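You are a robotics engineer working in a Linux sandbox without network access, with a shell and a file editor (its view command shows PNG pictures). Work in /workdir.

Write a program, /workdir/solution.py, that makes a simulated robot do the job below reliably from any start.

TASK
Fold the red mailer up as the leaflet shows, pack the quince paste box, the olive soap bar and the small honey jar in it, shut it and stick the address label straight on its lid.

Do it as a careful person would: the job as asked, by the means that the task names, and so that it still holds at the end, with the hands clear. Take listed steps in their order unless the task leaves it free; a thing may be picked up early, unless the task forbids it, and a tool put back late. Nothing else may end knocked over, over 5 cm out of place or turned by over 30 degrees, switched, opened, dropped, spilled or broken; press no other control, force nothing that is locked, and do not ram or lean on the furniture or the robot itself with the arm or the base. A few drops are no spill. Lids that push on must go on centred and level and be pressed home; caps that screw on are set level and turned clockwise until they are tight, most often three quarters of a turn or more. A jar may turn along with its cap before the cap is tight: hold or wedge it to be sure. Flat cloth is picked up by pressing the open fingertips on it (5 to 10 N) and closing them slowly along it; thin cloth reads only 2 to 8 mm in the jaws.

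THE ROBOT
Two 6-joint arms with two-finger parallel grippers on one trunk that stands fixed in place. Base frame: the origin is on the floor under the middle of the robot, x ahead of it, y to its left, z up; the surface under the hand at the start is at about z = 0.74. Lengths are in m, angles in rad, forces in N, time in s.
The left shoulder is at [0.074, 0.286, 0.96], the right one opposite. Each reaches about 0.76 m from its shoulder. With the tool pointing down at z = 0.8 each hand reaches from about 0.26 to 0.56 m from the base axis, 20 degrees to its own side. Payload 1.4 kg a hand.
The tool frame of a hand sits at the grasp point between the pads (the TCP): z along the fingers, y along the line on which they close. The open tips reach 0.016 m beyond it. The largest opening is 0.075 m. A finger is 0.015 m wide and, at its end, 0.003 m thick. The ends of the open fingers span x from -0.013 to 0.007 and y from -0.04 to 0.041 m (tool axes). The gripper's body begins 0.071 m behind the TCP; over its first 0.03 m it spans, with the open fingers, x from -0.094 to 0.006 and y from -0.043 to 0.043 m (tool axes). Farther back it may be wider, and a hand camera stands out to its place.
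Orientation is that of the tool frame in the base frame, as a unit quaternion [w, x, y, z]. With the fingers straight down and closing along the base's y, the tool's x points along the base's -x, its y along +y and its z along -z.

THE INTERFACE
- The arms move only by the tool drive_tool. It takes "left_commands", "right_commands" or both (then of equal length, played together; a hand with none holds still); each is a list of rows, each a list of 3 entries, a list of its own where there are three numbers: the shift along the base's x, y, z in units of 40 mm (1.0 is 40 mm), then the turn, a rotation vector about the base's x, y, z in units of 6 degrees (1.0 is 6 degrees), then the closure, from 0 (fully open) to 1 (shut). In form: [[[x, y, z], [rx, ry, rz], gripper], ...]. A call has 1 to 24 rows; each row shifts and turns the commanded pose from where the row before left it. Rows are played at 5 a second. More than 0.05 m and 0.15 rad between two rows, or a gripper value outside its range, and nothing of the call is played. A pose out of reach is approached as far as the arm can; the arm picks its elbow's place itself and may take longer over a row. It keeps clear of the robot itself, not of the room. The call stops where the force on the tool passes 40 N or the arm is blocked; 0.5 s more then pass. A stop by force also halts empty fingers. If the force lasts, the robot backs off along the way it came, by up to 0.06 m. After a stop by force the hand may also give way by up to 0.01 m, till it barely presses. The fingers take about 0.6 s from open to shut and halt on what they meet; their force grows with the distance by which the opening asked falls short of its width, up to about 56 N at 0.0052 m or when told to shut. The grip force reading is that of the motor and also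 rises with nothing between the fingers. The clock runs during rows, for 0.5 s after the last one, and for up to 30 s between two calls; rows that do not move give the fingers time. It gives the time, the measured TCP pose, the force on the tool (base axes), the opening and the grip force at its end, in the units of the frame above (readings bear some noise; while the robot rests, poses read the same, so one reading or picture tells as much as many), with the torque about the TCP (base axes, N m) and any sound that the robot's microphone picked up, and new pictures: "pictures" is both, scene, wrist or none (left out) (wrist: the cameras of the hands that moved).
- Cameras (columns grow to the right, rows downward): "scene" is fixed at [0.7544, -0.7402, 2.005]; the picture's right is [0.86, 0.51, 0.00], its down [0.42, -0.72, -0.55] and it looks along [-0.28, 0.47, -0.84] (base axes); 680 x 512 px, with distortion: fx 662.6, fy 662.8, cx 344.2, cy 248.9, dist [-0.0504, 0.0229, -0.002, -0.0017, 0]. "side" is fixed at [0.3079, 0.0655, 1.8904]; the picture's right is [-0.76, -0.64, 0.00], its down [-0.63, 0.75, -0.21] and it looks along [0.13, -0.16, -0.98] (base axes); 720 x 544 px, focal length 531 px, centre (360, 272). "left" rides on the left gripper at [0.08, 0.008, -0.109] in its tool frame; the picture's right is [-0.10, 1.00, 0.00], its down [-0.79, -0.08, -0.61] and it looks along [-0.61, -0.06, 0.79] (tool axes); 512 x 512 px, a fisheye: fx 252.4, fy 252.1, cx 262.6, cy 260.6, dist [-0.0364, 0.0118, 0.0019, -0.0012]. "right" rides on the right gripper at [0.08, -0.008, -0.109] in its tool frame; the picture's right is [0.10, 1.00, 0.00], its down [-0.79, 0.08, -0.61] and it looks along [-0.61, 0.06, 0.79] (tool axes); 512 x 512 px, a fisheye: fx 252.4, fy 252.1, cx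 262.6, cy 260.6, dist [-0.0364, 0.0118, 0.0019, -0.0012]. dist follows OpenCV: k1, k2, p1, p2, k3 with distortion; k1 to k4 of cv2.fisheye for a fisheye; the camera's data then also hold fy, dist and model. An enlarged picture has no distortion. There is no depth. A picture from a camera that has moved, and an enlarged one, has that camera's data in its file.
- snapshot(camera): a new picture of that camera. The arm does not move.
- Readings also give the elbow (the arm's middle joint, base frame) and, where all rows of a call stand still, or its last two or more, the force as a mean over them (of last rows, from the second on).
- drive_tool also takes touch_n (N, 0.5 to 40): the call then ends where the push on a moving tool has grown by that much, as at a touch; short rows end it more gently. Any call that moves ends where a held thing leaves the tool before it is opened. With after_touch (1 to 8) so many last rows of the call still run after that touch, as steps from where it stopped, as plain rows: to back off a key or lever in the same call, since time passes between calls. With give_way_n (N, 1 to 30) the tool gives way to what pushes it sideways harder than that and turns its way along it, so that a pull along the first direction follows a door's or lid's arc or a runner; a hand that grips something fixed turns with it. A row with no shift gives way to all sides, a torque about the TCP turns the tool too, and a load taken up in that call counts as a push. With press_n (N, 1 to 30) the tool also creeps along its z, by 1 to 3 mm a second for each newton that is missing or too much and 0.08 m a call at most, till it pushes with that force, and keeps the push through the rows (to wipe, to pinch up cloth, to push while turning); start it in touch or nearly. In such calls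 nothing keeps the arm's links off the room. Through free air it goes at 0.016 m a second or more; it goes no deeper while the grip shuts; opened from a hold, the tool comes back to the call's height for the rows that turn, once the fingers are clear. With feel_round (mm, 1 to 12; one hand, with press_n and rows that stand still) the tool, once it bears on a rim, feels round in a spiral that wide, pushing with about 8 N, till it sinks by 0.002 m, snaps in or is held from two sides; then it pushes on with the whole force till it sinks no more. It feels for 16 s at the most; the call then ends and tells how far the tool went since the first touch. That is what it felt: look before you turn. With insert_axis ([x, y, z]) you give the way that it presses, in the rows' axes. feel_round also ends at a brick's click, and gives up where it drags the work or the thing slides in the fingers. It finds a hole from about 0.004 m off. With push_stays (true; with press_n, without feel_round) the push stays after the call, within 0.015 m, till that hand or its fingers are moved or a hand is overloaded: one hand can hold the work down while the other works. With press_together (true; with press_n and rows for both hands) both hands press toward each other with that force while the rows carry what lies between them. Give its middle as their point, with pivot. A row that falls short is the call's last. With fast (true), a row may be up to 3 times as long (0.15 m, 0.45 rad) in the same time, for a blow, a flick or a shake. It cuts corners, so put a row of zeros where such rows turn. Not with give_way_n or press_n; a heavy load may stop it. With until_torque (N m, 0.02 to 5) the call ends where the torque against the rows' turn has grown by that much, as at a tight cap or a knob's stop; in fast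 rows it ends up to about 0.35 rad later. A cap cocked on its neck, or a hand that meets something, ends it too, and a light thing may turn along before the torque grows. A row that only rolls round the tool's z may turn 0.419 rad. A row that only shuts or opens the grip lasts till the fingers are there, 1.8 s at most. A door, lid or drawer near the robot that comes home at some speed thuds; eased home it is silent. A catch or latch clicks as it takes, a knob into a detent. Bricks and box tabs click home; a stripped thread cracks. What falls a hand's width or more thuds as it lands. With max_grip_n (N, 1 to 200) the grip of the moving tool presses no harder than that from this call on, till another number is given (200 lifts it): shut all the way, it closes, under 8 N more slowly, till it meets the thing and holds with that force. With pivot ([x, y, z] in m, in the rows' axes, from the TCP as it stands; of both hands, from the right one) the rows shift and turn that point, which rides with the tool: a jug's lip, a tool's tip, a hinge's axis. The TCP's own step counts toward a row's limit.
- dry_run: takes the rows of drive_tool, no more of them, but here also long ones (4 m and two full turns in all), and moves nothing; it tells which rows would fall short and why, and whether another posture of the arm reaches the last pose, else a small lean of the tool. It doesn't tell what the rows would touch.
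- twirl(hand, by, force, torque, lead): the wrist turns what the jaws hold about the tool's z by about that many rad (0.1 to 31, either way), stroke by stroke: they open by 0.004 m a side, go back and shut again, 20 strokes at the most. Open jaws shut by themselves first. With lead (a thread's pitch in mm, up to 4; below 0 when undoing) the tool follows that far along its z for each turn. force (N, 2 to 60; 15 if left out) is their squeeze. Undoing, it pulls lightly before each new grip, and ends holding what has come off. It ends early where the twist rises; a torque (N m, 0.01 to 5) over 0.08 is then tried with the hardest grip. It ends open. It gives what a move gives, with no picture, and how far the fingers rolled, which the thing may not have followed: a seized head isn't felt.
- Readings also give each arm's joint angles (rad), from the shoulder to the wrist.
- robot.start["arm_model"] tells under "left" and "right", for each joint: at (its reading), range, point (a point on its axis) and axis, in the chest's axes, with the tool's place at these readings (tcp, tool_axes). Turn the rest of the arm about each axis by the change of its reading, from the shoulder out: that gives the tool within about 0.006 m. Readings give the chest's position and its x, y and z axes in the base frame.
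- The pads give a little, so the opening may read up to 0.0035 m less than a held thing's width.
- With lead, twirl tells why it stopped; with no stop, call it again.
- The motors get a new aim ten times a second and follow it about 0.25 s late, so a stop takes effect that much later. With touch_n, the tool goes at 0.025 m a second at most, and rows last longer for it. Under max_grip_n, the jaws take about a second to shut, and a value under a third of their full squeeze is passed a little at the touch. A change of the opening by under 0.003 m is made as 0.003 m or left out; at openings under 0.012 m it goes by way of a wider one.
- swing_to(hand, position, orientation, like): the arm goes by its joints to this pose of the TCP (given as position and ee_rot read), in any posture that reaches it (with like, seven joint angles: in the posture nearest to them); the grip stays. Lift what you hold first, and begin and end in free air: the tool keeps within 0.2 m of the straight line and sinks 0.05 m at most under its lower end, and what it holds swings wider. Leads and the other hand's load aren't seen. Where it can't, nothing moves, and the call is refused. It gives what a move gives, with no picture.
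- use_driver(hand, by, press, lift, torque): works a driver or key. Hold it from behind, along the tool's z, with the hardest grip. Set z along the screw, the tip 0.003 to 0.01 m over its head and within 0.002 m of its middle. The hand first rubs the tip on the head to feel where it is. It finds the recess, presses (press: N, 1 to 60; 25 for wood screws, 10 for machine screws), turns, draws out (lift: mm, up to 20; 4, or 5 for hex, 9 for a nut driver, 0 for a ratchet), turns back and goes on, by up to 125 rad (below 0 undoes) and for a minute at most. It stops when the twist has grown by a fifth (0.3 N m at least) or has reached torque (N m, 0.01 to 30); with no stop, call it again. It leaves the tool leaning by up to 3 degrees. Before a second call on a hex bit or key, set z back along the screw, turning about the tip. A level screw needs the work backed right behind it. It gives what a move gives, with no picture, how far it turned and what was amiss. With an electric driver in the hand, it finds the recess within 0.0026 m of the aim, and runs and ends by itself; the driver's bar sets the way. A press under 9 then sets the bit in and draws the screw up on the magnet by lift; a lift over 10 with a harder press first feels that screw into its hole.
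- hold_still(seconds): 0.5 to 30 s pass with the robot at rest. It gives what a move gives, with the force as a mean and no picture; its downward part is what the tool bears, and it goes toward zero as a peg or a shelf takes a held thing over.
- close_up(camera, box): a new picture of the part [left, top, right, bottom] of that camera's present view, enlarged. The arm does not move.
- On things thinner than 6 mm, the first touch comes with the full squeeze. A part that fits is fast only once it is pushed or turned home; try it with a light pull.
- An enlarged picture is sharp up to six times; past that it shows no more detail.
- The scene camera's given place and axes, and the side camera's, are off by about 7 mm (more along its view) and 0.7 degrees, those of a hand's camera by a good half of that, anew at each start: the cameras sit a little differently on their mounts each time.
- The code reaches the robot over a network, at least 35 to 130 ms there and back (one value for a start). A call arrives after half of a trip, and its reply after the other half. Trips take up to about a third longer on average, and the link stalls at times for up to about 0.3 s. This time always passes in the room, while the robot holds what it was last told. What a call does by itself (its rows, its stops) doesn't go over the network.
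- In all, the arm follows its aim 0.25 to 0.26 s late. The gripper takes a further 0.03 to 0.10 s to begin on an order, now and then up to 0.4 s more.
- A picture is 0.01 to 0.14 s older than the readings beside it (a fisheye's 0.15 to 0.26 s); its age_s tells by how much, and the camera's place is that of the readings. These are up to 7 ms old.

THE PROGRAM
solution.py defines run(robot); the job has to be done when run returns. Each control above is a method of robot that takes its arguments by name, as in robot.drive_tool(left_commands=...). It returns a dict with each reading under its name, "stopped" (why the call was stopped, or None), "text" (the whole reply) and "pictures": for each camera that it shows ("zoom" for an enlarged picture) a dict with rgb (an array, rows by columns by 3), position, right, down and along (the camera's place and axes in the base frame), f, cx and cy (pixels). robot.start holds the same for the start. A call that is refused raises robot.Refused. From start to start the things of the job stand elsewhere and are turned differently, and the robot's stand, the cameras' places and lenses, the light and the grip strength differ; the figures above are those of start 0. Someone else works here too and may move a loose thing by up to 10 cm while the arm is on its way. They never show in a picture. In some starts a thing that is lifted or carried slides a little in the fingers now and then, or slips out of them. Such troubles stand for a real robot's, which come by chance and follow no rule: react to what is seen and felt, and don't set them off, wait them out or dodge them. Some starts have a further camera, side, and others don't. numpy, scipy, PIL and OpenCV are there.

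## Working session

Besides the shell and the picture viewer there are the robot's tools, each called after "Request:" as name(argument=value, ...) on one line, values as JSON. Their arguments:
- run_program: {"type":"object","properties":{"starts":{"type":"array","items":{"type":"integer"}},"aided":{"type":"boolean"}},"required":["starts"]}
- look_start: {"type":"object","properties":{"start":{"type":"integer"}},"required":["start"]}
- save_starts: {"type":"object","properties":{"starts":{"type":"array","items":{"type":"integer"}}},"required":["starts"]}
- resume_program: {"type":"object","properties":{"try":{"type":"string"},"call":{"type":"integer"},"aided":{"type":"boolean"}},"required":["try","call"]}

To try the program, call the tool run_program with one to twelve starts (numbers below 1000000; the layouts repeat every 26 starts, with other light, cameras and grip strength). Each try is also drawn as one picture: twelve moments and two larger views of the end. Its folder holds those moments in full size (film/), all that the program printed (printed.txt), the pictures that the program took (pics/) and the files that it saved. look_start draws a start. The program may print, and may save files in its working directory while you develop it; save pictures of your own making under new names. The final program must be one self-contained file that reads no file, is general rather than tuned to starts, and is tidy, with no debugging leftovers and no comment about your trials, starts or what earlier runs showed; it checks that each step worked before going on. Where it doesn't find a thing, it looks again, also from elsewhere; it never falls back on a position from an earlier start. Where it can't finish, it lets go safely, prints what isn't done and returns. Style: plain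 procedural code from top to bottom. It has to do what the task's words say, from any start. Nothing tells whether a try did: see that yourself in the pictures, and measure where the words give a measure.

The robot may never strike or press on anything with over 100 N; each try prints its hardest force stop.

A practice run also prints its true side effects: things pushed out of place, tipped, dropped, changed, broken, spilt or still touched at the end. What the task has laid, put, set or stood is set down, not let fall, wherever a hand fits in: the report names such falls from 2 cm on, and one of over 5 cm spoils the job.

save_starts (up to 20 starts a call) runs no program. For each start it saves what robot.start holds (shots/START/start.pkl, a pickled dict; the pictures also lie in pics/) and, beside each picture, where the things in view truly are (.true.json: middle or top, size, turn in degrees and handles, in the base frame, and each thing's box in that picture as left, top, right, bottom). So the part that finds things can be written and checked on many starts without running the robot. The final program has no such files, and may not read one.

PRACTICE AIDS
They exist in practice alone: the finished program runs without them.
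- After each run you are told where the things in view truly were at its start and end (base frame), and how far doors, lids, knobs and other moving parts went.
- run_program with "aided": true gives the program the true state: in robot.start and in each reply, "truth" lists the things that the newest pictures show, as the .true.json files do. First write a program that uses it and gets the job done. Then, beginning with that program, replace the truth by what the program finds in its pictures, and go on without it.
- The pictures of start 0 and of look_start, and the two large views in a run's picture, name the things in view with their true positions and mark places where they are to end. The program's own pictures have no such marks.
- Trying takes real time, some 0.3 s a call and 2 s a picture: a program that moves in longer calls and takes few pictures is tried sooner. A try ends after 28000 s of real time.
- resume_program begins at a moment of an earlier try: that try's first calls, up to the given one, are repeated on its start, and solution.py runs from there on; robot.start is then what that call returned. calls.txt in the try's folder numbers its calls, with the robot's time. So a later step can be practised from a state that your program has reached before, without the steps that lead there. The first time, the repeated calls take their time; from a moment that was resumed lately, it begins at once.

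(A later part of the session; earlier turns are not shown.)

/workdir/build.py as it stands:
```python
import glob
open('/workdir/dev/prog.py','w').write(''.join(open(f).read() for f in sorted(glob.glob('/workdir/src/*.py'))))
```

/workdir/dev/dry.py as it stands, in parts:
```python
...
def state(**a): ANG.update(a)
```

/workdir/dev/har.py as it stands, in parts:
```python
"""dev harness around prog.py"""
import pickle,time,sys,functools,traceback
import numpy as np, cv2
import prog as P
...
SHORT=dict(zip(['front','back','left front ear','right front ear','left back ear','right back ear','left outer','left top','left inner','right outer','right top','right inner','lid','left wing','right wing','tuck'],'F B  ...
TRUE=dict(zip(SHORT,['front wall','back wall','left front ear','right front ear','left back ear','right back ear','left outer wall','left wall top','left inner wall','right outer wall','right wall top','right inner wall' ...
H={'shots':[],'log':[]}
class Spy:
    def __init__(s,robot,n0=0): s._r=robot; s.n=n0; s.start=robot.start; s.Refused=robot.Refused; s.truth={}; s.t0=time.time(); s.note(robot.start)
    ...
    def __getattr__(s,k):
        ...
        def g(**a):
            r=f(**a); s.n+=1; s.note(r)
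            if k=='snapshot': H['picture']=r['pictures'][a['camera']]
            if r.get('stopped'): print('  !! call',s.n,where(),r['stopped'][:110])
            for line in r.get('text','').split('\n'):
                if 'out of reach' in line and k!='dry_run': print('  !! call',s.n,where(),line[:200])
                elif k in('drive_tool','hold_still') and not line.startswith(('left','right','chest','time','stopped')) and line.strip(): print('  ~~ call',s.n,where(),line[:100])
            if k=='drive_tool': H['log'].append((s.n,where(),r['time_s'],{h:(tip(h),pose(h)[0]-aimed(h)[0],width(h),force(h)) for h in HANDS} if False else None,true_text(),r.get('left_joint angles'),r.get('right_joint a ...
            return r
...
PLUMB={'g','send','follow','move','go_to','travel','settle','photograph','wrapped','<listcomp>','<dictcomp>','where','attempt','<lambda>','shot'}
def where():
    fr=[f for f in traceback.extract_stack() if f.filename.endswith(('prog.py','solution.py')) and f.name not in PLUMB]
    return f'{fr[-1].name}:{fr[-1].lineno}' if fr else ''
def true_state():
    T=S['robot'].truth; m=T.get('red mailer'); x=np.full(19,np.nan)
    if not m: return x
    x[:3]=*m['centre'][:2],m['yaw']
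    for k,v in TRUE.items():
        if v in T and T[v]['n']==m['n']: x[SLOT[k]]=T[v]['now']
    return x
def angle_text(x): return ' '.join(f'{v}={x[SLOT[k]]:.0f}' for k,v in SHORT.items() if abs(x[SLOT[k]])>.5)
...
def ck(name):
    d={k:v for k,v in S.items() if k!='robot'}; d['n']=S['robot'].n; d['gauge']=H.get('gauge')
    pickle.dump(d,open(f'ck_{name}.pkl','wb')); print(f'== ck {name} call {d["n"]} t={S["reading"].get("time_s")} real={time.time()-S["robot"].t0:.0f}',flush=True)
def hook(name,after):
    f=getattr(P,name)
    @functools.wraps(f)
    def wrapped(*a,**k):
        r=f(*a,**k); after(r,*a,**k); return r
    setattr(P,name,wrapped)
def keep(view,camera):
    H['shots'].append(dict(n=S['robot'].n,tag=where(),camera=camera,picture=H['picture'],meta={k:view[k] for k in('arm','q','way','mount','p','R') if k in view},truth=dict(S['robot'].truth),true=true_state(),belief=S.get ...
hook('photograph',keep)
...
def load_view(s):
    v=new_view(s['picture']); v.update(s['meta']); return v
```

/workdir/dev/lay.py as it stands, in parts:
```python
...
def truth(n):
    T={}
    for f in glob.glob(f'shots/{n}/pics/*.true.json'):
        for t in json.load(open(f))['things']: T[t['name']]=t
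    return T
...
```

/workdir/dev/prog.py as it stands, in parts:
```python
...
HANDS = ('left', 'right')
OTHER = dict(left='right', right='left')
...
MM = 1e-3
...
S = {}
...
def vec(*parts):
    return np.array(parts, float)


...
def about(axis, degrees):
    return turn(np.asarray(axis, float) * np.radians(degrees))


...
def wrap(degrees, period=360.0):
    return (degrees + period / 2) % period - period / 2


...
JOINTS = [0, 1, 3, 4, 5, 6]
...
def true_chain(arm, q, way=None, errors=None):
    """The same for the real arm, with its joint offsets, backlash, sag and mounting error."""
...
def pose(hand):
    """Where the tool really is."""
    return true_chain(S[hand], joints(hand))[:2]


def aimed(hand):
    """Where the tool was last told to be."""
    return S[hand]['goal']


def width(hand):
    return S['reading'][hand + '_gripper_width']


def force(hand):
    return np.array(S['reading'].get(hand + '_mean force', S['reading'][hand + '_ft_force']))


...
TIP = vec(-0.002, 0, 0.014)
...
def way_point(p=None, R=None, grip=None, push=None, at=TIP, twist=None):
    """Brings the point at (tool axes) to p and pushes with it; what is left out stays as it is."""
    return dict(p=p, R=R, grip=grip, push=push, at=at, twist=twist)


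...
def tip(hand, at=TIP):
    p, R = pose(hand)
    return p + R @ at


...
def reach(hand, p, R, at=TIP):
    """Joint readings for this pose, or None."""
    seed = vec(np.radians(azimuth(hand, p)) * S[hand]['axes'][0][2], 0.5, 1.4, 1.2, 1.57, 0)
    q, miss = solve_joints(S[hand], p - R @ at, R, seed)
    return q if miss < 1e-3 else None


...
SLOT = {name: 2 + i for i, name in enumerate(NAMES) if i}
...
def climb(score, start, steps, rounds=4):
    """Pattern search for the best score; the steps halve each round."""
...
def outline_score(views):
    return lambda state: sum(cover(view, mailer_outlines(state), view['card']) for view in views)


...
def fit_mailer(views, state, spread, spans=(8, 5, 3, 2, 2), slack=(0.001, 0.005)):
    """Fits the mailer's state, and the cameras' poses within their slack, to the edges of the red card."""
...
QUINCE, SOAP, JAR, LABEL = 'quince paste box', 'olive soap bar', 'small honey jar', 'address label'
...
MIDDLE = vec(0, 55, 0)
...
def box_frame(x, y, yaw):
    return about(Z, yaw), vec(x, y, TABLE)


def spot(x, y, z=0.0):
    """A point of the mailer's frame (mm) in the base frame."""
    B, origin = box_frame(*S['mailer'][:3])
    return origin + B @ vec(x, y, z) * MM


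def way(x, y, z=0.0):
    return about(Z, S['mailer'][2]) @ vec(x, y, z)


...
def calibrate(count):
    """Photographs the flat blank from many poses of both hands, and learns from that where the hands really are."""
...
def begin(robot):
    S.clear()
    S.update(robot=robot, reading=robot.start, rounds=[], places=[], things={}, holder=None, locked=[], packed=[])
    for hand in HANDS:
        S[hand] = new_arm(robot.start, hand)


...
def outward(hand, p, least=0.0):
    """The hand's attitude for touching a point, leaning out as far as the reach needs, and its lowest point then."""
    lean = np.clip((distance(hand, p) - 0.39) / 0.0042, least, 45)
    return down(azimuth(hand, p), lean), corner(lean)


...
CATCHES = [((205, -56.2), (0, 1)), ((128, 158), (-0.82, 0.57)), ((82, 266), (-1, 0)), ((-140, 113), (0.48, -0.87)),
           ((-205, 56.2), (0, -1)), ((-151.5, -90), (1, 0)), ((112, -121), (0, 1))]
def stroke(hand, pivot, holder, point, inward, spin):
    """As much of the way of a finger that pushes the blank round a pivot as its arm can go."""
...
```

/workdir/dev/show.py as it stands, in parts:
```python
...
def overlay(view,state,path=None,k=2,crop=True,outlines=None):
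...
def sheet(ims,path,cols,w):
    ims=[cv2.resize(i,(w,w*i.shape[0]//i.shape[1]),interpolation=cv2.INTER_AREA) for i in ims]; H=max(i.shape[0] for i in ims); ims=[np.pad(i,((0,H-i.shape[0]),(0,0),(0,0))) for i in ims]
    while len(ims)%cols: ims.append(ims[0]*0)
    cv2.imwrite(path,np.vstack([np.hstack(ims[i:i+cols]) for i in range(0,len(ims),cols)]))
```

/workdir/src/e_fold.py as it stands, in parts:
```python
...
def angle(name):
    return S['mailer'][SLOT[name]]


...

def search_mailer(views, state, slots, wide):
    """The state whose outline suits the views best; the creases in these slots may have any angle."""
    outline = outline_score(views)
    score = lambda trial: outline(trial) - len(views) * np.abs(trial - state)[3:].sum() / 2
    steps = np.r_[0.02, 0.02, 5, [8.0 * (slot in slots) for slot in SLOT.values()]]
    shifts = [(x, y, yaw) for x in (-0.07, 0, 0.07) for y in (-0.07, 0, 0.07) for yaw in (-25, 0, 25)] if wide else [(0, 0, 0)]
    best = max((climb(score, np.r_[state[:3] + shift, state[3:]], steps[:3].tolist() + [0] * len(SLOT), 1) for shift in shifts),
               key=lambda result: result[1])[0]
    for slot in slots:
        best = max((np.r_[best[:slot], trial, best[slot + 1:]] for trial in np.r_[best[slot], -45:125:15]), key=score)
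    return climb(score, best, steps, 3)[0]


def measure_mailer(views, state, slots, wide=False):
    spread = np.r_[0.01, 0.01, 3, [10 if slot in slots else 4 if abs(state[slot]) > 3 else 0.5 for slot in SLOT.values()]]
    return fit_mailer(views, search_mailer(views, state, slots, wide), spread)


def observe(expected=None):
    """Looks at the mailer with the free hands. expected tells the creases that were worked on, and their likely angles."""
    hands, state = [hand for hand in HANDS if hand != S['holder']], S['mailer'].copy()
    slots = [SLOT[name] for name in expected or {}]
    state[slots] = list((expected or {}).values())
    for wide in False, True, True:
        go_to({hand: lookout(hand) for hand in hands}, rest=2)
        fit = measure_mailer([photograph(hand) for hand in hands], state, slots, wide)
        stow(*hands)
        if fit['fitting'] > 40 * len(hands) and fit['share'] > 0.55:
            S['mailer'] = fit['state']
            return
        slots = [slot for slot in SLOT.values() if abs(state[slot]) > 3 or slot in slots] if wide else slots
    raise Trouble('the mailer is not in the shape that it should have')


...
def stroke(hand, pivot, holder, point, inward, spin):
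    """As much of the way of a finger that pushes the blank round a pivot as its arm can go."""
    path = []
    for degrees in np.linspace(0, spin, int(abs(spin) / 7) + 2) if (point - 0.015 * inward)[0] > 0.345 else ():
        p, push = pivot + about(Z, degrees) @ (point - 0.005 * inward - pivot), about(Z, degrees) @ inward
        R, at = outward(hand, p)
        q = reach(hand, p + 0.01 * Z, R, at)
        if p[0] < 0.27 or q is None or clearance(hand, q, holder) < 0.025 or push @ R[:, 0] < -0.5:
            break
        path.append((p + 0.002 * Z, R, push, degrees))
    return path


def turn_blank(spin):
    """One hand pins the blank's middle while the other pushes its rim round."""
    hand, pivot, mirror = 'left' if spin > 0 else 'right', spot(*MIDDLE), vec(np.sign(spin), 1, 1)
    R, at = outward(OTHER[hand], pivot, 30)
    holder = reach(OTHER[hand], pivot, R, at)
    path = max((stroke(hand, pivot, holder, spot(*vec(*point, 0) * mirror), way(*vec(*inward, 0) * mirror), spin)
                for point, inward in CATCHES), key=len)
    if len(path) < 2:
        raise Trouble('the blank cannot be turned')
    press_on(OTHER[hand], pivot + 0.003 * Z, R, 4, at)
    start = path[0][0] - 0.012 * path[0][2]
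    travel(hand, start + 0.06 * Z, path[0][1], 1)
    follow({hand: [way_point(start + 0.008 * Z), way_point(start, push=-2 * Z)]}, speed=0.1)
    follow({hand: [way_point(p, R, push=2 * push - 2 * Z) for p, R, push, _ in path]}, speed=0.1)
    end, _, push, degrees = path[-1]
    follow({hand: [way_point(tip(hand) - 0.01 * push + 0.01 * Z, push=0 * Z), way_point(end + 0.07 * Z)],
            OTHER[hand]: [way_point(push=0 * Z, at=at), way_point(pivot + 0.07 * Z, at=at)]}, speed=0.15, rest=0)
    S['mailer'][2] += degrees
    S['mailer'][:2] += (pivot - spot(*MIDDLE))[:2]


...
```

```bash
cd /workdir; python3 - <<'EOF'
p='dev/har.py'; s=open(p).read()
s=s.replace("import pickle,time,sys,functools,traceback\n","import pickle,time,sys,functools,traceback,glob,os,builtins\n")
s=s.replace("H={'shots':[],'log':[]}\n","""H={'shots':[],'log':[],'out':[]}
def print(*a,**k):
    if H.get('live'): H['out'].append(' '.join(str(x) for x in a)); open('out.txt','w').write('\\n'.join(H['out'])+'\\n')
    else: builtins.print(*a,**k)
""")
s=s.replace("T[v]['n']==m['n']","T[v]['n']>=m['n']-1")
s=s.replace("    pickle.dump(d,open(f'ck_{name}.pkl','wb'));","    d['stage']=name; pickle.dump(d,open(f'ck_{name}.pkl','wb'));")
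s+='''
def to_belief(x):
    b,t=H['gauge']; dy=wrap(b[2]-t[2]); x=x.copy(); x[:2]=b[:2]+(about(Z,dy)@vec(*(x[:2]-t[:2]),0))[:2]; x[2]+=dy; return x
def caller():
    return '/'.join(f.name for f in traceback.extract_stack() if f.filename.endswith('prog.py') and f.name not in PLUMB|{'persist','observe','measure_mailer'})[-40:]
def measured(fit,views,state,slots,wide=False):
    H['shots'][-1]['asked']=(len(views),state.copy(),list(slots),wide)
    t=true_state(); s=f'{S["robot"].n} {caller().split("/",1)[-1]} n{fit["fitting"]} {fit["share"]:.2f}'
    if np.isnan(t[0]) or H.get('gauge') is None: return print(s,f'<{fit["state"][0]*1000:.0f} {fit["state"][1]*1000:.0f} {fit["state"][2]:.0f}>',angle_text(fit['state']))
    t=to_belief(t); e=fit['state']-t; e[2]=wrap(e[2])
    print(s,f'e({e[0]*1000:.0f} {e[1]*1000:.0f} {e[2]:.1f})',' '.join(f'{v}{e[SLOT[k]]:+.0f}' for k,v in SHORT.items() if abs(e[SLOT[k]])>3.5),short_true())
    if H.get('crutch'):
        bad=np.abs(e)>np.r_[.008,.008,3,[7]*16]
        if bad.any() or fit['share']<=.55: print('   crutch'); fit['state']=np.where(np.isnan(t),state,t); fit['state'][2]=state[2]+wrap(t[2]-state[2]); fit['share']=1; fit['fitting']=200
def short_true():
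    x=true_state(); old=H.get('last',np.zeros(19)); ch=np.abs(x-old)>1.5; H['last']=np.where(ch,x,old)
    return f'[{x[0]*1000:.0f} {x[1]*1000:.0f} {x[2]:.0f}] '+' '.join(f'{v}={x[SLOT[k]]:.0f}' for k,v in SHORT.items() if ch[SLOT[k]])
hook('measure_mailer',measured)
def found(place,name):
    t=S['robot'].truth.get(name); s=f'{S["robot"].n} found {name[:6]} {place*[1000,1000,1]}'
    if t and H.get('gauge') is not None:
        e=place-to_belief(vec(*t['centre'][:2],t['yaw']+90*(name==LABEL))); s+=f' e({e[0]*1000:.0f} {e[1]*1000:.0f} {wrap(e[2],180)*(name!=JAR):.1f})'
    print(s)
hook('find',found)
def gauge(r,*a):
    t=true_state()
    if not np.isnan(t[0]): H['gauge']=S['mailer'][:3].copy(),t[:3]; print('gauge',(H['gauge'][0]-t[:3])*[1000,1000,1])
hook('calibrate',gauge)
hook('back_off',lambda r:print('  back_off',caller()))
hook('lift_edge',lambda r,*a:r or print('  edge missed'))
STAGES=[('cal',lambda:P.calibrate(9))]+[(k,lambda f=f:getattr(P,f)()) for k,f in dict(clear='clear_the_table',walls='raise_walls',ears='turn_in_ears',sides='lock_sides',packed='pack_goods',shut='shut_box',label='stick_label').items()]
def staged(until='label',crutch=False,extra=None):
    def run(robot):
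        H.update(shots=[],log=[],out=[],live=True,crutch=crutch,gauge=None); names=[k for k,_ in STAGES]; first=0
        if robot.start.get('time_s',0)>0:
            for f in sorted(glob.glob('/workdir/runs/*/ck_*.pkl'),reverse=True)[:600]:
                d=pickle.load(open(f,'rb'))
                if d.get('stage') in names and all(d['reading'].get(k)==robot.start.get(k) for k in('time_s','left_joint angles','right_joint angles')): break
            else: builtins.print('no checkpoint',robot.start.get('time_s')); return
            S.clear(); S.update(d); H['gauge']=d['gauge']; S['robot']=Spy(robot,d['n']); first=names.index(d['stage'])+1; print('resumed',f)
        else: P.begin(Spy(robot))
        try:
            for k,f in STAGES[first:names.index(until)+1]: f(); ck(k)
            if extra: extra()
            builtins.print('done',until)
        except Exception as e:
            print(''.join(traceback.format_tb(e.__traceback__)[-3:]),repr(e)); builtins.print(repr(e))
        finally:
            pickle.dump(H['shots'],open('shots.pkl','wb')); pickle.dump(H['log'],open('log.pkl','wb')); ck('z')
    return run
'''
open(p,'w').write(s)
EOF
cat > solution.py <<'EOF'
import sys
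sys.path.insert(0,'/workdir/dev')
from har import *
run=staged('walls',crutch=True)
EOF
python3 -c "
import solution"; df -h /workdir | tail -1; du -sh runs
```

```text
/dev/vda        252G  2.5G   79G   4% /
969M	runs
```

Request:
run_program(starts=[6,13], aided=true)

```text
start 6: the program ran to its end; ended at 419 s after 225 calls; force stops 0; side effects: none; picture: runs/077_start6/film.png
truly, at the start (base frame, m): red mailer middle [0.38, -0.051, 0.741], turned -84.0 degrees; quince paste box middle [0.555, 0.309, 0.749], turned 170.0 degrees; red mailer inside top [0.384, -0.051, 0.743], turned -84.0 degrees; olive soap bar middle [0.338, 0.341, 0.749], turned 68.0 degrees; small honey jar middle [0.404, -0.472, 0.759], turned -104.0 degrees; address label middle [0.532, -0.446, 0.815], turned -114.0 degrees; red mailer left front ear middle [0.276, 0.062, 0.741], turned to -0.0 degrees (shut 90.0, open 0.0); red mailer right inner wall middle [0.4, -0.249, 0.741], turned to 0.0 degrees (shut 90.0, open 0.0); red mailer right wall top middle [0.397, -0.215, 0.741], turned to 0.0 degrees (shut 90.0, open 0.0); red mailer right outer wall middle [0.393, -0.18, 0.741], turned to 0.0 degrees (shut 90.0, open 0.0); red mailer right front ear middle [0.301, -0.182, 0.741], turned to -0.0 degrees (shut 90.0, open 0.0); red mailer left outer wall middle [0.367, 0.078, 0.741], turned to 0.0 degrees (shut 90.0, open 0.0); red mailer left wall top middle [0.363, 0.113, 0.741], turned to 0.0 degrees (shut 90.0, open 0.0); red mailer left inner wall middle [0.36, 0.147, 0.741], turned to 0.0 degrees (shut 90.0, open 0.0); red mailer front wall middle [0.288, -0.06, 0.741], turned to 0.0 degrees (shut 90.0, open 0.0); red mailer right back ear middle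 [0.484, -0.163, 0.741], turned to 0.0 degrees (shut 90.0, open 0.0)
truly, at the end (base frame, m): red mailer middle [0.351, 0.018, 0.741], turned -69.0 degrees; quince paste box middle [0.584, 0.376, 0.749], turned -180.0 degrees; red mailer inside top [0.355, 0.019, 0.743], turned -69.0 degrees; olive soap bar middle [0.334, 0.397, 0.749], turned -1.0 degrees; small honey jar middle [0.404, -0.472, 0.759], turned -104.0 degrees; address label middle [0.532, -0.446, 0.815], turned -114.0 degrees; red mailer left inner wall middle [0.279, 0.204, 0.742], turned to 0.1 degrees (shut 90.0, open 0.0); red mailer left wall top middle [0.291, 0.172, 0.742], turned to -0.1 degrees (shut 90.0, open 0.0); red mailer left back ear middle [0.392, 0.165, 0.742], turned to 1.3 degrees (shut 90.0, open 0.0); red mailer left outer wall middle [0.304, 0.139, 0.742], turned to 0.0 degrees (shut 90.0, open 0.0); red mailer right inner wall middle [0.424, -0.167, 0.742], turned to 0.0 degrees (shut 90.0, open 0.0); red mailer right front ear middle [0.31, -0.129, 0.742], turned to 0.0 degrees (shut 90.0, open 0.0); red mailer right wall top middle [0.411, -0.136, 0.742], turned to -0.0 degrees (shut 90.0, open 0.0); red mailer left lid wing middle [0.484, 0.188, 0.742], turned to 0.0 degrees (shut 90.0, open 0.0); red mailer right outer wall middle [0.399, -0.103, 0.742], turned to 0.0 degrees (shut 90.0, open 0.0); red mailer left front ear middle [0.221, 0.099, 0.742], turned to 0.0 degrees (shut 90.0, open 0.0)
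truly, parts that move: red mailer left front ear turns from 90 (shut) to 0 (open) degrees: -0 at the start, -0 to -0 on the way, 0 at the end; red mailer right inner wall turns from 90 (shut) to 0 (open) degrees: 0 at the start, 0 to 0 on the way, 0 at the end; red mailer right wall top turns from 90 (shut) to 0 (open) degrees: 0 at the start, 0 to 0 on the way, -0 at the end; red mailer right outer wall turns from 90 (shut) to 0 (open) degrees: 0 at the start, 0 to 0 on the way, 0 at the end; red mailer right front ear turns from 90 (shut) to 0 (open) degrees: -0 at the start, -0 to -0 on the way, 0 at the end; red mailer left outer wall turns from 90 (shut) to 0 (open) degrees: 0 at the start, 0 to 0 on the way, 0 at the end; red mailer left wall top turns from 90 (shut) to 0 (open) degrees: 0 at the start, -0.1 to 0 on the way, -0.1 at the end; red mailer left inner wall turns from 90 (shut) to 0 (open) degrees: 0 at the start, 0 to 0.1 on the way, 0.1 at the end
Trouble('the blank does not come to lie ready')

start 13: the program ran to its end; ended at 513 s after 262 calls; force stops 0; side effects: none; picture: runs/077_start13/film.png
truly, at the start (base frame, m): red mailer middle [0.396, 0.207, 0.741], turned -169.0 degrees; quince paste box middle [0.275, 0.379, 0.749], turned 42.0 degrees; red mailer inside top [0.397, 0.203, 0.743], turned -169.0 degrees; olive soap bar middle [0.437, 0.433, 0.749], turned -71.0 degrees; small honey jar middle [0.336, -0.226, 0.759], turned 153.0 degrees; address label middle [0.469, -0.307, 0.815], turned -66.0 degrees; red mailer right lid wing middle [0.323, 0.004, 0.741], turned to 0.0 degrees (shut 90.0, open 0.0); red mailer right front ear middle [0.259, 0.274, 0.741], turned to -0.0 degrees (shut 90.0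, open 0.0); red mailer right outer wall middle [0.269, 0.182, 0.741], turned to 0.0 degrees (shut 90.0, open 0.0); red mailer front wall middle [0.379, 0.298, 0.741], turned to 0.0 degrees (shut 90.0, open 0.0); red mailer right back ear middle [0.293, 0.094, 0.741], turned to 0.0 degrees (shut 90.0, open 0.0); red mailer right wall top middle [0.234, 0.176, 0.741], turned to 0.0 degrees (shut 90.0, open 0.0); red mailer right inner wall middle [0.201, 0.169, 0.741], turned to 0.0 degrees (shut 90.0, open 0.0); red mailer back wall middle [0.414, 0.116, 0.741], turned to -0.0 degrees (shut 90.0, open 0.0); red mailer lid middle [0.431, 0.026, 0.741], turned to -0.0 degrees (shut 90.0, open 0.0); red mailer tuck flap middle [0.448, -0.06, 0.741], turned to -0.0 degrees (shut 90.0, open 0.0)
truly, at the end (base frame, m): red mailer middle [0.401, 0.074, 0.741], turned 0.0 degrees; quince paste box middle [0.328, 0.46, 0.749], turned 30.0 degrees; olive soap bar middle [0.451, 0.478, 0.749], turned 180.0 degrees; small honey jar middle [0.328, -0.307, 0.759], turned 62.0 degrees; address label middle [0.469, -0.307, 0.815], turned -66.0 degrees; red mailer left lid wing middle [0.29, 0.126, 0.865], turned to 0.1 degrees (shut 90.0, open 0.0); red mailer tuck flap middle [0.401, 0.117, 0.95], turned to 17.7 degrees (shut 90.0, open 0.0); red mailer lid middle [0.4, 0.127, 0.864], turned to -5.0 degrees (shut 90.0, open 0.0); red mailer left back ear middle [0.285, 0.15, 0.774], turned to -43.1 degrees (shut 90.0, open 0.0); label feeder middle [0.506, -0.29, 0.777], turned -66.0 degrees; red mailer back wall middle [0.4, 0.132, 0.773], turned to 96.2 degrees (shut 90.0, open 0.0); red mailer right lid wing middle [0.511, 0.127, 0.865], turned to 0.4 degrees (shut 90.0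, open 0.0); red mailer right back ear middle [0.515, 0.151, 0.774], turned to -43.1 degrees (shut 90.0, open 0.0); red mailer left outer wall middle [0.271, 0.073, 0.742], turned to 0.0 degrees (shut 90.0, open 0.0); red mailer left wall top middle [0.236, 0.073, 0.742], turned to -0.1 degrees (shut 90.0, open 0.0); red mailer left inner wall middle [0.202, 0.073, 0.742], turned to 0.1 degrees (shut 90.0, open 0.0)
truly, parts that move: red mailer right lid wing turns from 90 (shut) to 0 (open) degrees: 0 at the start, 0 to 0.4 on the way, 0.4 at the end; red mailer right front ear turns from 90 (shut) to 0 (open) degrees: -0 at the start, -76.2 to -0 on the way, -42.5 at the end; red mailer right outer wall turns from 90 (shut) to 0 (open) degrees: 0 at the start, 0 to 0.1 on the way, 0 at the end; red mailer front wall turns from 90 (shut) to 0 (open) degrees: 0 at the start, 0 to 160.4 on the way, 95 at the end; red mailer right back ear turns from 90 (shut) to 0 (open) degrees: 0 at the start, -77.1 to 0.1 on the way, -43.1 at the end; red mailer right wall top turns from 90 (shut) to 0 (open) degrees: 0 at the start, 0 to 0 on the way, -0 at the end; red mailer right inner wall turns from 90 (shut) to 0 (open) degrees: 0 at the start, 0 to 0 on the way, 0 at the end; red mailer back wall turns from 90 (shut) to 0 (open) degrees: -0 at the start, -0.1 to 160.7 on the way, 96.2 at the end
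done walls
```

```bash
cd /workdir; cut -c1-170 runs/077_start6/out.txt | head -34; echo; cut -c1-170 runs/077_start13/out.txt
```

```text
gauge [ -0.4   2.1 360.5]
== ck cal call 46 t=104.8 real=109
50 found quince [550.9 311.4  -9.8] e(-1 -1 -0.2)
55 found olive  [334.4 343.8  69. ] e(0 1 0.5)
60 found small  [ 409.1 -471.9    0. ] e(2 -2 -0.0)
65 found addres [ 537.5 -442.9  -22.5] e(3 -0 1.0)
68 found quince [550.4 312.1 -10.5] e(-1 -0 -1.0)
87 found olive  [334.5 343.6  69. ] e(0 1 0.5)
106 clear_the_table n483 0.98 e(-1 0 -0.0)  [380 -51 -84] 
== ck clear call 107 t=213.7 real=211
114 move_blank n483 0.95 e(-1 0 -0.0)  [352 31 -84] 
124 move_blank n464 0.95 e(-1 0 -0.4)  [351 27 -79] 
134 move_blank n466 0.96 e(-1 -0 0.3)  [350 24 -76] 
144 move_blank n470 0.97 e(-1 -0 0.2)  [350 22 -73] 
154 move_blank n471 0.97 e(-1 -0 0.1)  [350 20 -70] 
164 move_blank n469 0.97 e(-1 0 0.4)  [350 19 -70] 
174 move_blank n466 0.96 e(-1 0 0.4)  [351 19 -70] 
184 move_blank n467 0.96 e(-1 -0 -0.2)  [351 19 -69] 
194 move_blank n461 0.95 e(-1 1 0.0)  [351 18 -69] 
204 move_blank n459 0.95 e(-1 0 0.2)  [351 18 -69] 
214 move_blank n463 0.95 e(-1 -0 0.3)  [351 18 -69] 
224 move_blank n468 0.96 e(-1 -0 0.5)  [351 18 -69] 
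  File "/workdir/dev/har.py", line 99, in <lambda>
    STAGES=[('cal',lambda:P.calibrate(9))]+[(k,lambda f=f:getattr(P,f)()) for k,f in dict(clear='clear_the_table',walls='raise_walls',ears='turn_in_ears',sides='lock_side
                                                          ~~~~~~~~~~~~^^
  File "/workdir/dev/prog.py", line 1760, in raise_walls
    persist('the blank does not come to lie ready', blank_ready, move_blank, tries=12)
    ~~~~~~~^^^^^^^^^^^^^^^^^^^^^^^^^^^^^^^^^^^^^^^^^^^^^^^^^^^^^^^^^^^^^^^^^^^^^^^^^^^
  File "/workdir/dev/prog.py", line 1167, in persist
    raise Trouble(what)
 Trouble('the blank does not come to lie ready')
== ck z call 225 t=418.6 real=433

gauge [ -1.    0.4 359.9]
== ck cal call 41 t=83.7 real=89
47 found quince [276.  380.5  42. ] e(2 1 0.1)
52 found olive  [436.4 434.8 -70.5] e(0 1 0.6)
57 found small  [ 332.  -228.2    0. ] e(-2 -3 0.0)
62 found addres [ 467.5 -306.6   24.8] e(0 0 0.8)
65 found quince [276.8 380.1  42. ] e(3 1 0.1)
84 found olive  [435.3 433.3 -70.5] e(-1 -0 0.6)
104 found small  [ 331.6 -228.2    0. ] e(-3 -3 0.0)
124 clear_the_table n460 0.95 e(2 0 -0.0)  [396 207 -169] 
== ck clear call 125 t=232.3 real=232
132 move_blank n462 0.95 e(2 -1 -0.1)  [392 178 -170] 
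143 move_blank n440 0.92 e(3 -1 0.3)  [313 106 -67] 
151 move_blank n476 0.97 e(2 -0 0.5)  [348 98 -67] 
161 move_blank n434 0.95 e(2 0 0.1)  [376 76 -5] 
171 move_blank n438 0.95 e(2 1 0.1)  [377 79 -3] 
179 move_blank n459 0.96 e(1 0 0.1)  [398 66 -3] 
  !! call 190 lift_edge:1250 stopped in row 5 (right hand): the held thing left the tool; the commanded pose is now the measured one
  edge missed
204 raise_back_wall/bend_tuck_and_front n458 0.97 e(1 0 -0.3)  [398 70 -3] F=17 tk=6
  !! call 215 lift_edge:1250 stopped in row 5 (left hand): the held thing left the tool; the commanded pose is now the measured one
220 raise_back_wall/bend_tuck_and_front n455 0.97 e(1 -0 0.5)  [397 66 -4] tk=20
241 raise_back_wall n448 0.96 e(1 -2 0.4)  [397 67 -4] B=97 lb=-43 lid=-5 tk=18
261 raise_front_wall n492 0.92 e(1 -0 0.3) lf+79 [401 74 0] F=95 lf=-42
   crutch
== ck walls call 262 t=513.4 real=545
== ck z call 262 t=513.4 real=545
```

```bash
cd /workdir; cat > /tmp/o3.py <<'EOF'
import sys,pickle; sys.path.insert(0,'dev')
from har import *
S.update(pickle.load(open('runs/077_start6/ck_clear.pkl','rb'))); S['mailer'][:3]=.352,.033,-84
spin=84; hand, pivot, mirror = 'left', spot(*MIDDLE), vec(1, 1, 1)
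R, at = outward(OTHER[hand], pivot, 30); holder = reach(OTHER[hand], pivot, R, at)
for point, inward in CATCHES:
    p=stroke(hand, pivot, holder, spot(*vec(*point, 0) * mirror), way(*vec(*inward, 0) * mirror), spin)
    print(point,len(p),p and (p[0][0]*1000,p[-1][0]*1000,p[-1][3]))
L=pickle.load(open('runs/077_start6/log.pkl','rb'))
for l in L:
    if 114<l[0]<124:
        s=''
        for h,q in zip(HANDS,l[5:7]):
            p,R=true_chain(S[h],np.array(q)[JOINTS])[:2]; s+=f' {(p+R@TIP)*1000}'
        print(l[0],l[1],s,l[4])
EOF
python3 /tmp/o3.py; ls runs/077_start6/film | head -20; sed -n 112,124p runs/077_start6/calls.txt | cut -c1-150
```

```text
(205, -56.2) 0 []
(128, 158) 0 []
(82, 266) 0 []
(-140, 113) 4 (array([453.8, 186.9, 742. ]), array([402. , 194.1, 742. ]), np.float64(19.384615384615387))
(-205, 56.2) 6 (array([391.4, 243.3, 742. ]), array([284.5, 203.5, 742. ]), np.float64(32.30769230769231))
(-151.5, -90) 0 []
(112, -121) 0 []
115 stow:385  [327.9 301.1 917. ] [ 327.1 -299.5  915.5] [352 31 -84] 
116 press_on:1062  [328.8 301.4 917.6] [403.   44.5 805. ] [352 31 -84] 
117 press_on:1063  [328.8 301.6 917.6] [403.   43.8 747.3] [352 31 -84] 
118 turn_blank:1201  [397.5 244.3 800.3] [402.8  43.6 746.9] [352 31 -84] 
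119 turn_blank:1202  [393.2 244.5 743.8] [403.3  44.1 747.5] [352 31 -84] 
120 turn_blank:1203  [286.8 190.8 746.2] [402.4  44.4 747.3] [351 27 -79] 
121 turn_blank:1205  [277.8 192.1 813.5] [412.   52.6 817.2] [351 27 -79] 
122 observe:1133  [ 322.3  146.8 1018.9] [ 323.  -105.4 1020.9] [351 27 -79] 
00_0s.png
01_19s.png
02_47s.png
03_72s.png
04_103s.png
05_133s.png
06_167s.png
07_199s.png
08_248s.png
09_294s.png
10_363s.png
11_419s.png
112 226.0 s drive_tool
113 226.1 s snapshot
114 226.3 s snapshot
115 229.4 s drive_tool
116 232.4 s drive_tool
117 234.2 s drive_tool
118 235.7 s drive_tool
119 237.3 s drive_tool
120 240.4 s drive_tool
121 242.1 s drive_tool
122 244.8 s drive_tool
123 244.9 s snapshot
124 245.1 s snapshot
```

```bash
cd /workdir; python3 - <<'EOF'
p='src/e_fold.py'; s=open(p).read()
s=s.replace("if (point - 0.015 * inward)[0] > 0.345 else ():","if (point - 0.02 * inward)[0] > 0.345 else ():")
s=s.replace("path.append((p + 0.002 * Z, R, push, degrees))","path.append((p, R, push, degrees))")
s=s.replace("start = path[0][0] - 0.012 * path[0][2]","start = path[0][0] - 0.026 * path[0][2]")
s=s.replace("[way_point(start + 0.008 * Z), way_point(start, push=-2 * Z)]","[way_point(start + 0.01 * Z), way_point(start, push=-2 * Z)]")
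open(p,'w').write(s)
p='dev/har.py'; s=open(p).read()
s=s.replace("belief=S.get('mailer',np.zeros(19)).copy()))","belief=S.get('mailer',np.zeros(19)).copy(),arm={k:np.copy(S[camera][k]) for k in('aim','trim','way','sent','errors')} if camera in HANDS else None))")
open(p,'w').write(s)
EOF
python3 build.py
cat > dev/rv.py <<'EOF'
"""re-run an observation offline: rv.py run call [out.png]"""
import sys,pickle; sys.path.insert(0,'/workdir/dev')
from har import *; from show import *
def load(run):
    C=pickle.load(open(f'/workdir/runs/{run}/ck_z.pkl','rb')); S.update(C); H['gauge']=C['gauge']; return pickle.load(open(f'/workdir/runs/{run}/shots.pkl','rb'))
def cases(L):
    for i,s in enumerate(L):
        if 'asked' in s:
            k,state,slots,wide=s['asked']; t=s['true']
            yield s['n'],L[i-k+1:i+1],state,slots,wide,(t if np.isnan(t[0]) else to_belief(t))
def err(x,t):
    e=x-t; e[2]=wrap(e[2]); return f'e({e[0]*1000:.0f} {e[1]*1000:.0f} {e[2]:.1f}) '+' '.join(f'{v}{e[SLOT[k]]:+.0f}' for k,v in SHORT.items() if abs(e[SLOT[k]])>3.5)
MM_=P.measure_mailer.__wrapped__
if __name__=='__main__':
    L=load(sys.argv[1]); ims=[]
    for n,sh,state,slots,wide,t in cases(L):
        if str(n) in sys.argv[2:]:
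            V=[load_view(s) for s in sh]; c=P.search_mailer(V,state,slots,wide); print('coarse',err(c,t)); fit=MM_(V,state,slots,wide); print(n,err(fit['state'],t),fit['fitting'],round(fit['share'],2),{SHORT.get(k,k):v for k,v in fit['panels'].items() if v[1] and v[0]<.7*v[1]})
            ims+=[overlay(v,fit['state'],k=3) for v in fit['views']]
    sheet(ims,'/workdir/pics/m.png',min(len(ims),2 if len(ims)<5 else 3),620 if len(ims)<5 else 500)
EOF
python3 dev/rv.py 077_start13 261
```

```text
coarse e(2 1 0.1) F+7 lf+72
261 e(1 -0 0.3) lf+79 492 0.92 {'lid': (2, 3), 'lf': (2, 16)}
```

View /workdir/pics/m.png

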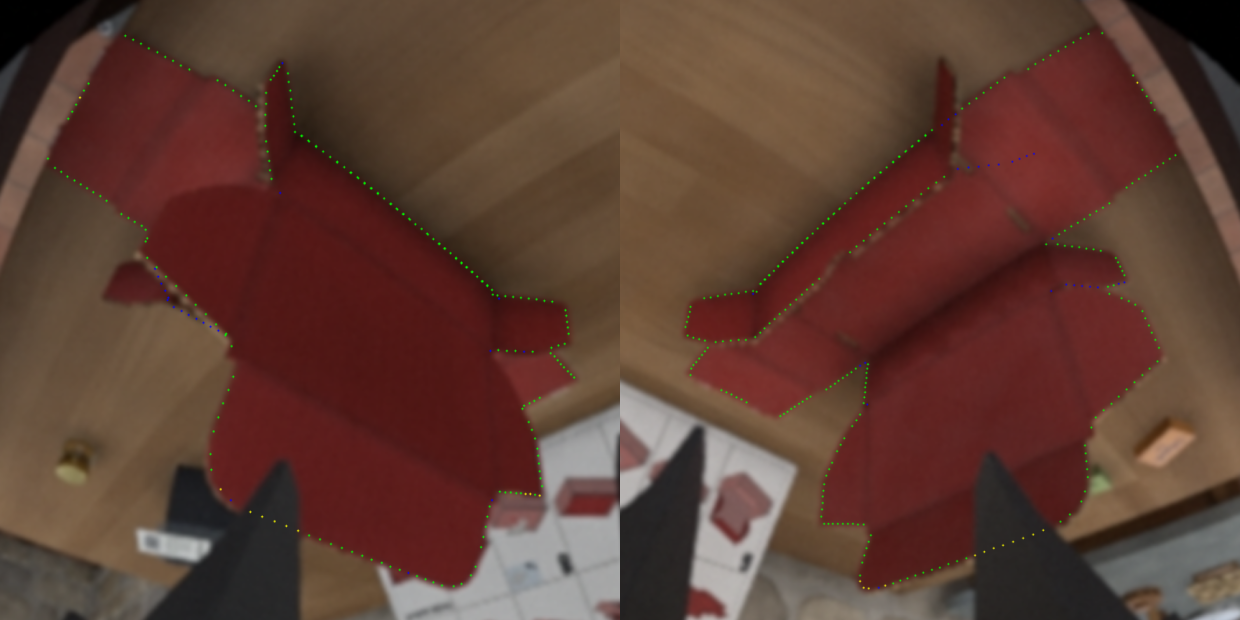

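```bash
cd /workdir; python3 - <<'EOF'
p='src/e_fold.py'; s=open(p).read()
a=s.index("def search_mailer"); b=s.index("def observe")
s=s[:a]+'''def measure_mailer(views, expected, slots, wide=False):
    """Fits the mailer's state to views, first by its outline and then by its edges. The creases in slots may have any angle."""
    steps = np.r_[0.02, 0.02, 5, [8.0 * (slot in slots) for slot in SLOT.values()]]
    spread = np.r_[0.01, 0.01, 3, [10 if slot in slots else 4 if abs(expected[slot]) > 3 else 0.5 for slot in SLOT.values()]]
    outline = outline_score(views)
    score = lambda state: outline(state) - len(views) * np.abs(state - expected)[3:].sum() / 2
    shifts = [(x, y, yaw) for x in (-0.07, 0, 0.07) for y in (-0.07, 0, 0.07) for yaw in (-25, 0, 25)] if wide else [(0, 0, 0)]
    state = max((climb(score, np.r_[expected[:3] + shift, expected[3:]], steps * (np.arange(len(steps)) < 3), 2) for shift in shifts),
                key=lambda result: result[1])[0]
    fit = None
    for _ in range(2):
        before = state
        for slot in slots:
            trials = np.r_[state[slot], expected[slot], -45:125:15]
            state = max((np.r_[state[:slot], trial, state[slot + 1:]] for trial in trials), key=score)
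        if fit is None or np.abs(state - before).max() > 12:
            fit = fit_mailer(views, climb(score, state, steps, 3)[0], spread)
            state, outline = fit['state'], outline_score(fit['views'])
    return fit


'''+s[b:]
open(p,'w').write(s)
p='dev/rv.py'; s=open(p).read()
s=s.replace("c=P.search_mailer(V,state,slots,wide); print('coarse',err(c,t)); ","")
open(p,'w').write(s)
EOF
python3 build.py; time python3 dev/rv.py 077_start13 261 241; sed -i "s/staged('walls'/staged('sides'/" solution.py
```

```text
241 e(1 -2 0.4)  448 0.96 {'lid': (1, 2)}
261 e(1 -0 0.3)  524 0.94 {'lid': (2, 3), 'RO': (8, 12)}
real	0m4.247s
user	0m4.014s
sys	0m0.473s
```

Request:
resume_program(try="077_start13", call=262, aided=true)

```text
start 13: the program ran to its end; ended at 1058 s after 264 calls; force stops 0; side effects: none; picture: runs/078_start13/film.png
truly, at the start (base frame, m): red mailer middle [0.396, 0.207, 0.741], turned -169.0 degrees; quince paste box middle [0.275, 0.379, 0.749], turned 42.0 degrees; red mailer inside top [0.397, 0.203, 0.743], turned -169.0 degrees; olive soap bar middle [0.437, 0.433, 0.749], turned -71.0 degrees; small honey jar middle [0.336, -0.226, 0.759], turned 153.0 degrees; address label middle [0.469, -0.307, 0.815], turned -66.0 degrees; red mailer right lid wing middle [0.323, 0.004, 0.741], turned to 0.0 degrees (shut 90.0, open 0.0); red mailer right front ear middle [0.259, 0.274, 0.741], turned to -0.0 degrees (shut 90.0, open 0.0); red mailer right outer wall middle [0.269, 0.182, 0.741], turned to 0.0 degrees (shut 90.0, open 0.0); red mailer front wall middle [0.379, 0.298, 0.741], turned to 0.0 degrees (shut 90.0, open 0.0); red mailer right back ear middle [0.293, 0.094, 0.741], turned to 0.0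 degrees (shut 90.0, open 0.0); red mailer right wall top middle [0.234, 0.176, 0.741], turned to 0.0 degrees (shut 90.0, open 0.0); red mailer right inner wall middle [0.201, 0.169, 0.741], turned to 0.0 degrees (shut 90.0, open 0.0); red mailer back wall middle [0.414, 0.116, 0.741], turned to -0.0 degrees (shut 90.0, open 0.0); red mailer lid middle [0.431, 0.026, 0.741], turned to -0.0 degrees (shut 90.0, open 0.0); red mailer tuck flap middle [0.448, -0.06, 0.741], turned to -0.0 degrees (shut 90.0, open 0.0)
truly, at the end (base frame, m): red mailer middle [0.487, 0.073, 0.741], turned -91.0 degrees; quince paste box middle [0.328, 0.46, 0.749], turned 30.0 degrees; red mailer inside top [0.491, 0.073, 0.743], turned -91.0 degrees; olive soap bar middle [0.451, 0.478, 0.749], turned 180.0 degrees; small honey jar middle [0.328, -0.307, 0.759], turned 62.0 degrees; address label middle [0.469, -0.307, 0.815], turned -66.0 degrees; red mailer left wall top middle [0.49, 0.212, 0.793], turned to 39.0 degrees (shut 90.0, open 0.0); red mailer left inner wall middle [0.489, 0.183, 0.807], turned to 71.4 degrees (shut 90.0, open 0.0); red mailer left front ear middle [0.455, 0.169, 0.771], turned to 90.6 degrees (shut 90.0, open 0.0); label feeder middle [0.506, -0.29, 0.777], turned -66.0 degrees; red mailer left outer wall middle [0.489, 0.192, 0.766], turned to 49.9 degrees (shut 90.0, open 0.0); red mailer left lid wing middle [0.564, 0.182, 0.864], turned to -1.4 degrees (shut 90.0, open 0.0); red mailer left back ear middle [0.524, 0.17, 0.773], turned to 85.3 degrees (shut 90.0, open 0.0); red mailer front wall middle [0.426, 0.075, 0.773], turned to 91.2 degrees (shut 90.0, open 0.0); red mailer right inner wall middle [0.483, -0.125, 0.749], turned to 13.5 degrees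 (shut 90.0, open 0.0); red mailer right wall top middle [0.483, -0.092, 0.742], turned to 0.2 degrees (shut 90.0, open 0.0)
truly, parts that move: red mailer right lid wing turns from 90 (shut) to 0 (open) degrees: 0 at the start, 0 to 0.4 on the way, 0.4 at the end; red mailer right front ear turns from 90 (shut) to 0 (open) degrees: -0 at the start, -76.2 to 167 on the way, 93.9 at the end; red mailer right outer wall turns from 90 (shut) to 0 (open) degrees: 0 at the start, -0.1 to 0.3 on the way, 0.1 at the end; red mailer front wall turns from 90 (shut) to 0 (open) degrees: 0 at the start, 0 to 160.4 on the way, 91.2 at the end; red mailer right back ear turns from 90 (shut) to 0 (open) degrees: 0 at the start, -77.1 to 143 on the way, 80 at the end; red mailer right wall top turns from 90 (shut) to 0 (open) degrees: 0 at the start, 0 to 7.5 on the way, 0.2 at the end; red mailer right inner wall turns from 90 (shut) to 0 (open) degrees: 0 at the start, 0 to 34.9 on the way, 13.5 at the end; red mailer back wall turns from 90 (shut) to 0 (open) degrees: -0 at the start, -0.1 to 160.7 on the way, 87.7 at the end
Trouble('the left wall does not lock')
```

```bash
cd /workdir; cut -c1-200 runs/078_start13/out.txt | grep -v '^  File\|^    '
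```

```text
resumed /workdir/runs/077_start13/ck_walls.pkl
275 carry n539 0.96 e(3 0 -0.4)  [466 81 -90] F=89 lf=-42 rf=-42 lb=-43 rb=-43 lid=-7 tk=18
291 bend_inner_wall n541 0.98 e(2 1 -0.4)  [467 77 -90] LI=16
307 bend_inner_wall n526 0.96 e(2 -1 0.5)  [468 80 -91] 
312 fold_ears/hold_base n214 0.92 e(3 -0 0.2)  [468 80 -91] B=84
325 fold_ears n183 0.82 e(3 -0 -0.7)  [474 82 -87] F=82 B=82 rf=94
331 fold_ears/hold_base n425 0.84 e(1 -0 -0.4)  [474 82 -87] rb=80
336 fold_ears/hold_base n155 0.72 e(6 -2 1.2)  [474 82 -87] RI=14
349 fold_ears n164 0.75 e(3 0 0.6) F-4 [477 80 -89] F=84 lf=94
== ck ears call 350 t=697.1 real=238
364 fold_side/seat_ears n188 0.91 e(3 1 0.6) F-12 [477 80 -89] F=92 B=89 lf=91
   crutch
  !! call 377 roll_side:1500 stopped in row 2 (left hand): the held thing left the tool; the commanded pose is now the measured one
393 fold_side n551 0.92 e(2 -0 -0.2) LT-11 LI+9 [478 79 -89] LO=52 LT=39 LI=68
   crutch
398 fold_side/hold_base n235 0.96 e(3 -0 0.2)  [478 79 -89] 
426 fold_side n551 0.92 e(2 1 -0.7) lb-4 LT-11 LI+10 [481 77 -89] lb=86 LO=50 LI=70
   crutch
431 fold_side/hold_base n232 0.95 e(3 0 -0.2)  [481 77 -89] 
459 fold_side n571 0.92 e(2 -0 -0.3) LT+21 LI-23 [483 75 -90] 
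   crutch
464 fold_side/hold_base n225 0.97 e(3 0 0.1)  [483 75 -90] 
492 fold_side n566 0.94 e(2 -0 -0.7) LT-4 [485 75 -90] 
497 fold_side/hold_base n224 0.98 e(3 -1 -0.4)  [485 75 -90] 
525 fold_side n568 0.94 e(2 0 -0.4)  [487 73 -91] 
 Trouble('the left wall does not lock')
== ck z call 526 t=1058.1 real=760
```

```bash
cd /workdir; cat > dev/lg.py <<'EOF'
"""lg.py run first last [keys]: tips in the true box frame and true angles, call by call"""
import sys,pickle,re; sys.path.insert(0,'/workdir/dev')
from har import *
run=sys.argv[1]; C=pickle.load(open(f'/workdir/runs/{run}/ck_z.pkl','rb')); S.update(C); H['gauge']=C['gauge']; keys=sys.argv[4].split(',') if len(sys.argv)>4 else None; old={}; oq={}
for l in pickle.load(open(f'/workdir/runs/{run}/log.pkl','rb')):
    if int(sys.argv[2])<=l[0]<=int(sys.argv[3]):
        m=re.match(r'\[(.*)\] ?(.*)',l[4]); x=vec(*map(float,m[1].split()))*[MM,MM,1]; B,o=box_frame(*to_belief(x)); s=''
        for h,q in zip(HANDS,l[5:7]):
            p,R=true_chain(S[h],np.array(q)[JOINTS])[:2]; t=B.T@(p+R@TIP-o)*1000
            if t[2]<170 and np.abs(t-oq.get(h,1e3)).max()>1.5:
                oq[h]=t; s+=f' {h[0]}({t[0]:.0f} {t[1]:.0f} {t[2]:.0f})'
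                if l[3]: e=B.T@l[3][h][0]*1000; s+=f'e({e[0]:.0f} {e[1]:.0f} {e[2]:.0f})w{l[3][h][1]*1000:.0f}'
        A=dict(a.split('=') for a in m[2].split()); A['box']=m[1]
        print(l[0],l[1].split(':')[0][:10]+s,' '.join(f'{k}={v}' for k,v in A.items() if v!='nan' and old.get(k)!=v and (not keys or k in keys))); old.update({k:v for k,v in A.items() if v!='nan'})
EOF
python3 - <<'EOF'
p='/workdir/dev/har.py'; s=open(p).read()
s=s.replace("{h:(tip(h),pose(h)[0]-aimed(h)[0],width(h),force(h)) for h in HANDS} if False else None","{h:(true_chain(S[h],np.array(r[h+'_joint angles'])[JOINTS])[0]-aimed(h)[0],r[h+'_gripper_width']) for h in HANDS}")
open(p,'w').write(s)
EOF
python3 dev/lg.py 078_start13 350 422 F,B,LO,LT,LI,lf,lb,box
```

```text
350 stow r(59 -4 3) F=84 B=83 lf=94 box=477 80 -89
351 seat_ears l(-98 3 89) lb=85
352 seat_ears l(-95 28 36) 
353 seat_ears l(-95 31 36) lb=88
354 seat_ears l(-93 25 29) B=90 lb=90
355 seat_ears l(-98 12 11) B=89 lb=85 LI=16
356 seat_ears l(-92 18 104) 
357 seat_ears l(-96 -3 101) 
358 seat_ears l(-93 -33 39) 
359 seat_ears l(-93 -29 38) lf=88
360 seat_ears l(-93 -21 32) F=92 lf=91
361 seat_ears l(-92 -19 26) 
362 seat_ears l(-92 1 103) 
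363 observe 
365 stow 
366 roll_side l(-252 4 48) 
367 roll_side l(-240 1 11) 
368 roll_side l(-225 5 5) 
369 roll_side l(-124 4 106) LO=66 LT=8 LI=26
370 roll_side l(-146 3 82) lb=88 LO=69 LT=6 LI=24
371 roll_side l(-104 1 74) lb=90 LO=90 LI=23
372 roll_side l(-84 4 74) LT=18 LI=37
373 roll_side l(-80 5 66) LT=38 LI=38
374 roll_side l(-75 6 59) LT=59 LI=39
375 roll_side l(-76 5 52) F=91 LT=67 LI=49
376 roll_side l(-81 6 43) LT=69 LI=72
377 roll_side l(-88 7 39) r(56 1 8) LT=70 LI=93
378 roll_side l(-86 7 38) r(59 -6 1) 
379 lock_side l(-82 -6 5) r(58 -1 5) lf=90 lb=89 LO=88 LT=67 LI=90
380 lock_side l(-93 -4 9) lb=90 LO=90 LT=69 LI=111 box=478 79 -89
381 lock_side l(-91 2 21) LT=64 LI=109
382 lock_side l(-93 1 22) LI=116
383 lock_side l(-93 -2 19) 
384 lock_side l(-92 1 22) LT=61 LI=109
385 lock_side l(-90 5 80) lb=86 LO=56 LT=39 LI=68
386 lock_side l(-90 1 66) r(56 -1 6) lb=87 LO=54 LT=42 LI=77
387 lock_side l(-90 10 114) lb=86 LT=39 LI=68
388 lock_side l(-201 -23 133) 
389 let_go_of_ l(-197 -27 133) r(174 -24 129) LO=52
390 stow 
391 observe 
394 stow 
395 hold_base r(65 -22 103) 
396 hold_base r(60 -13 -1) 
397 observe 
399 stow 
400 roll_side l(-251 3 47) 
401 roll_side l(-238 2 12) 
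402 roll_side l(-223 7 5) 
403 roll_side l(-112 1 108) 
404 roll_side l(-139 4 80) 
405 roll_side l(-106 4 76) lb=87 LO=63
406 roll_side l(-85 7 71) lb=89 LO=85
407 roll_side l(-84 8 62) lb=88 LO=76
408 roll_side l(-79 4 55) B=88 lb=89 LO=81 LT=41 LI=72
409 roll_side l(-78 2 48) LO=84 LT=46 LI=82
410 roll_side l(-79 4 44) lb=90 LO=90 LT=51 LI=92
411 roll_side l(-84 7 38) LT=58 LI=103
412 lock_side l(-84 -4 5) r(57 -7 5) lb=89 LO=89 LI=102
413 lock_side l(-92 -2 8) r(55 -8 5) lb=90 LO=90 LT=64 LI=116 box=480 77 -89
414 lock_side l(-92 2 21) LT=61 LI=114
415 lock_side LT=62 LI=118
416 lock_side l(-94 -2 19) 
417 lock_side l(-92 6 25) LO=89 LT=58 LI=109
418 lock_side l(-92 8 80) lb=86 LO=52 LT=39 LI=71
419 lock_side l(-92 3 65) LO=50 LT=42 LI=78
420 lock_side l(-91 11 115) LT=39 LI=70
421 lock_side l(-203 -22 129) 
422 let_go_of_ l(-198 -27 128) r(174 -24 128) box=481 77 -89
```

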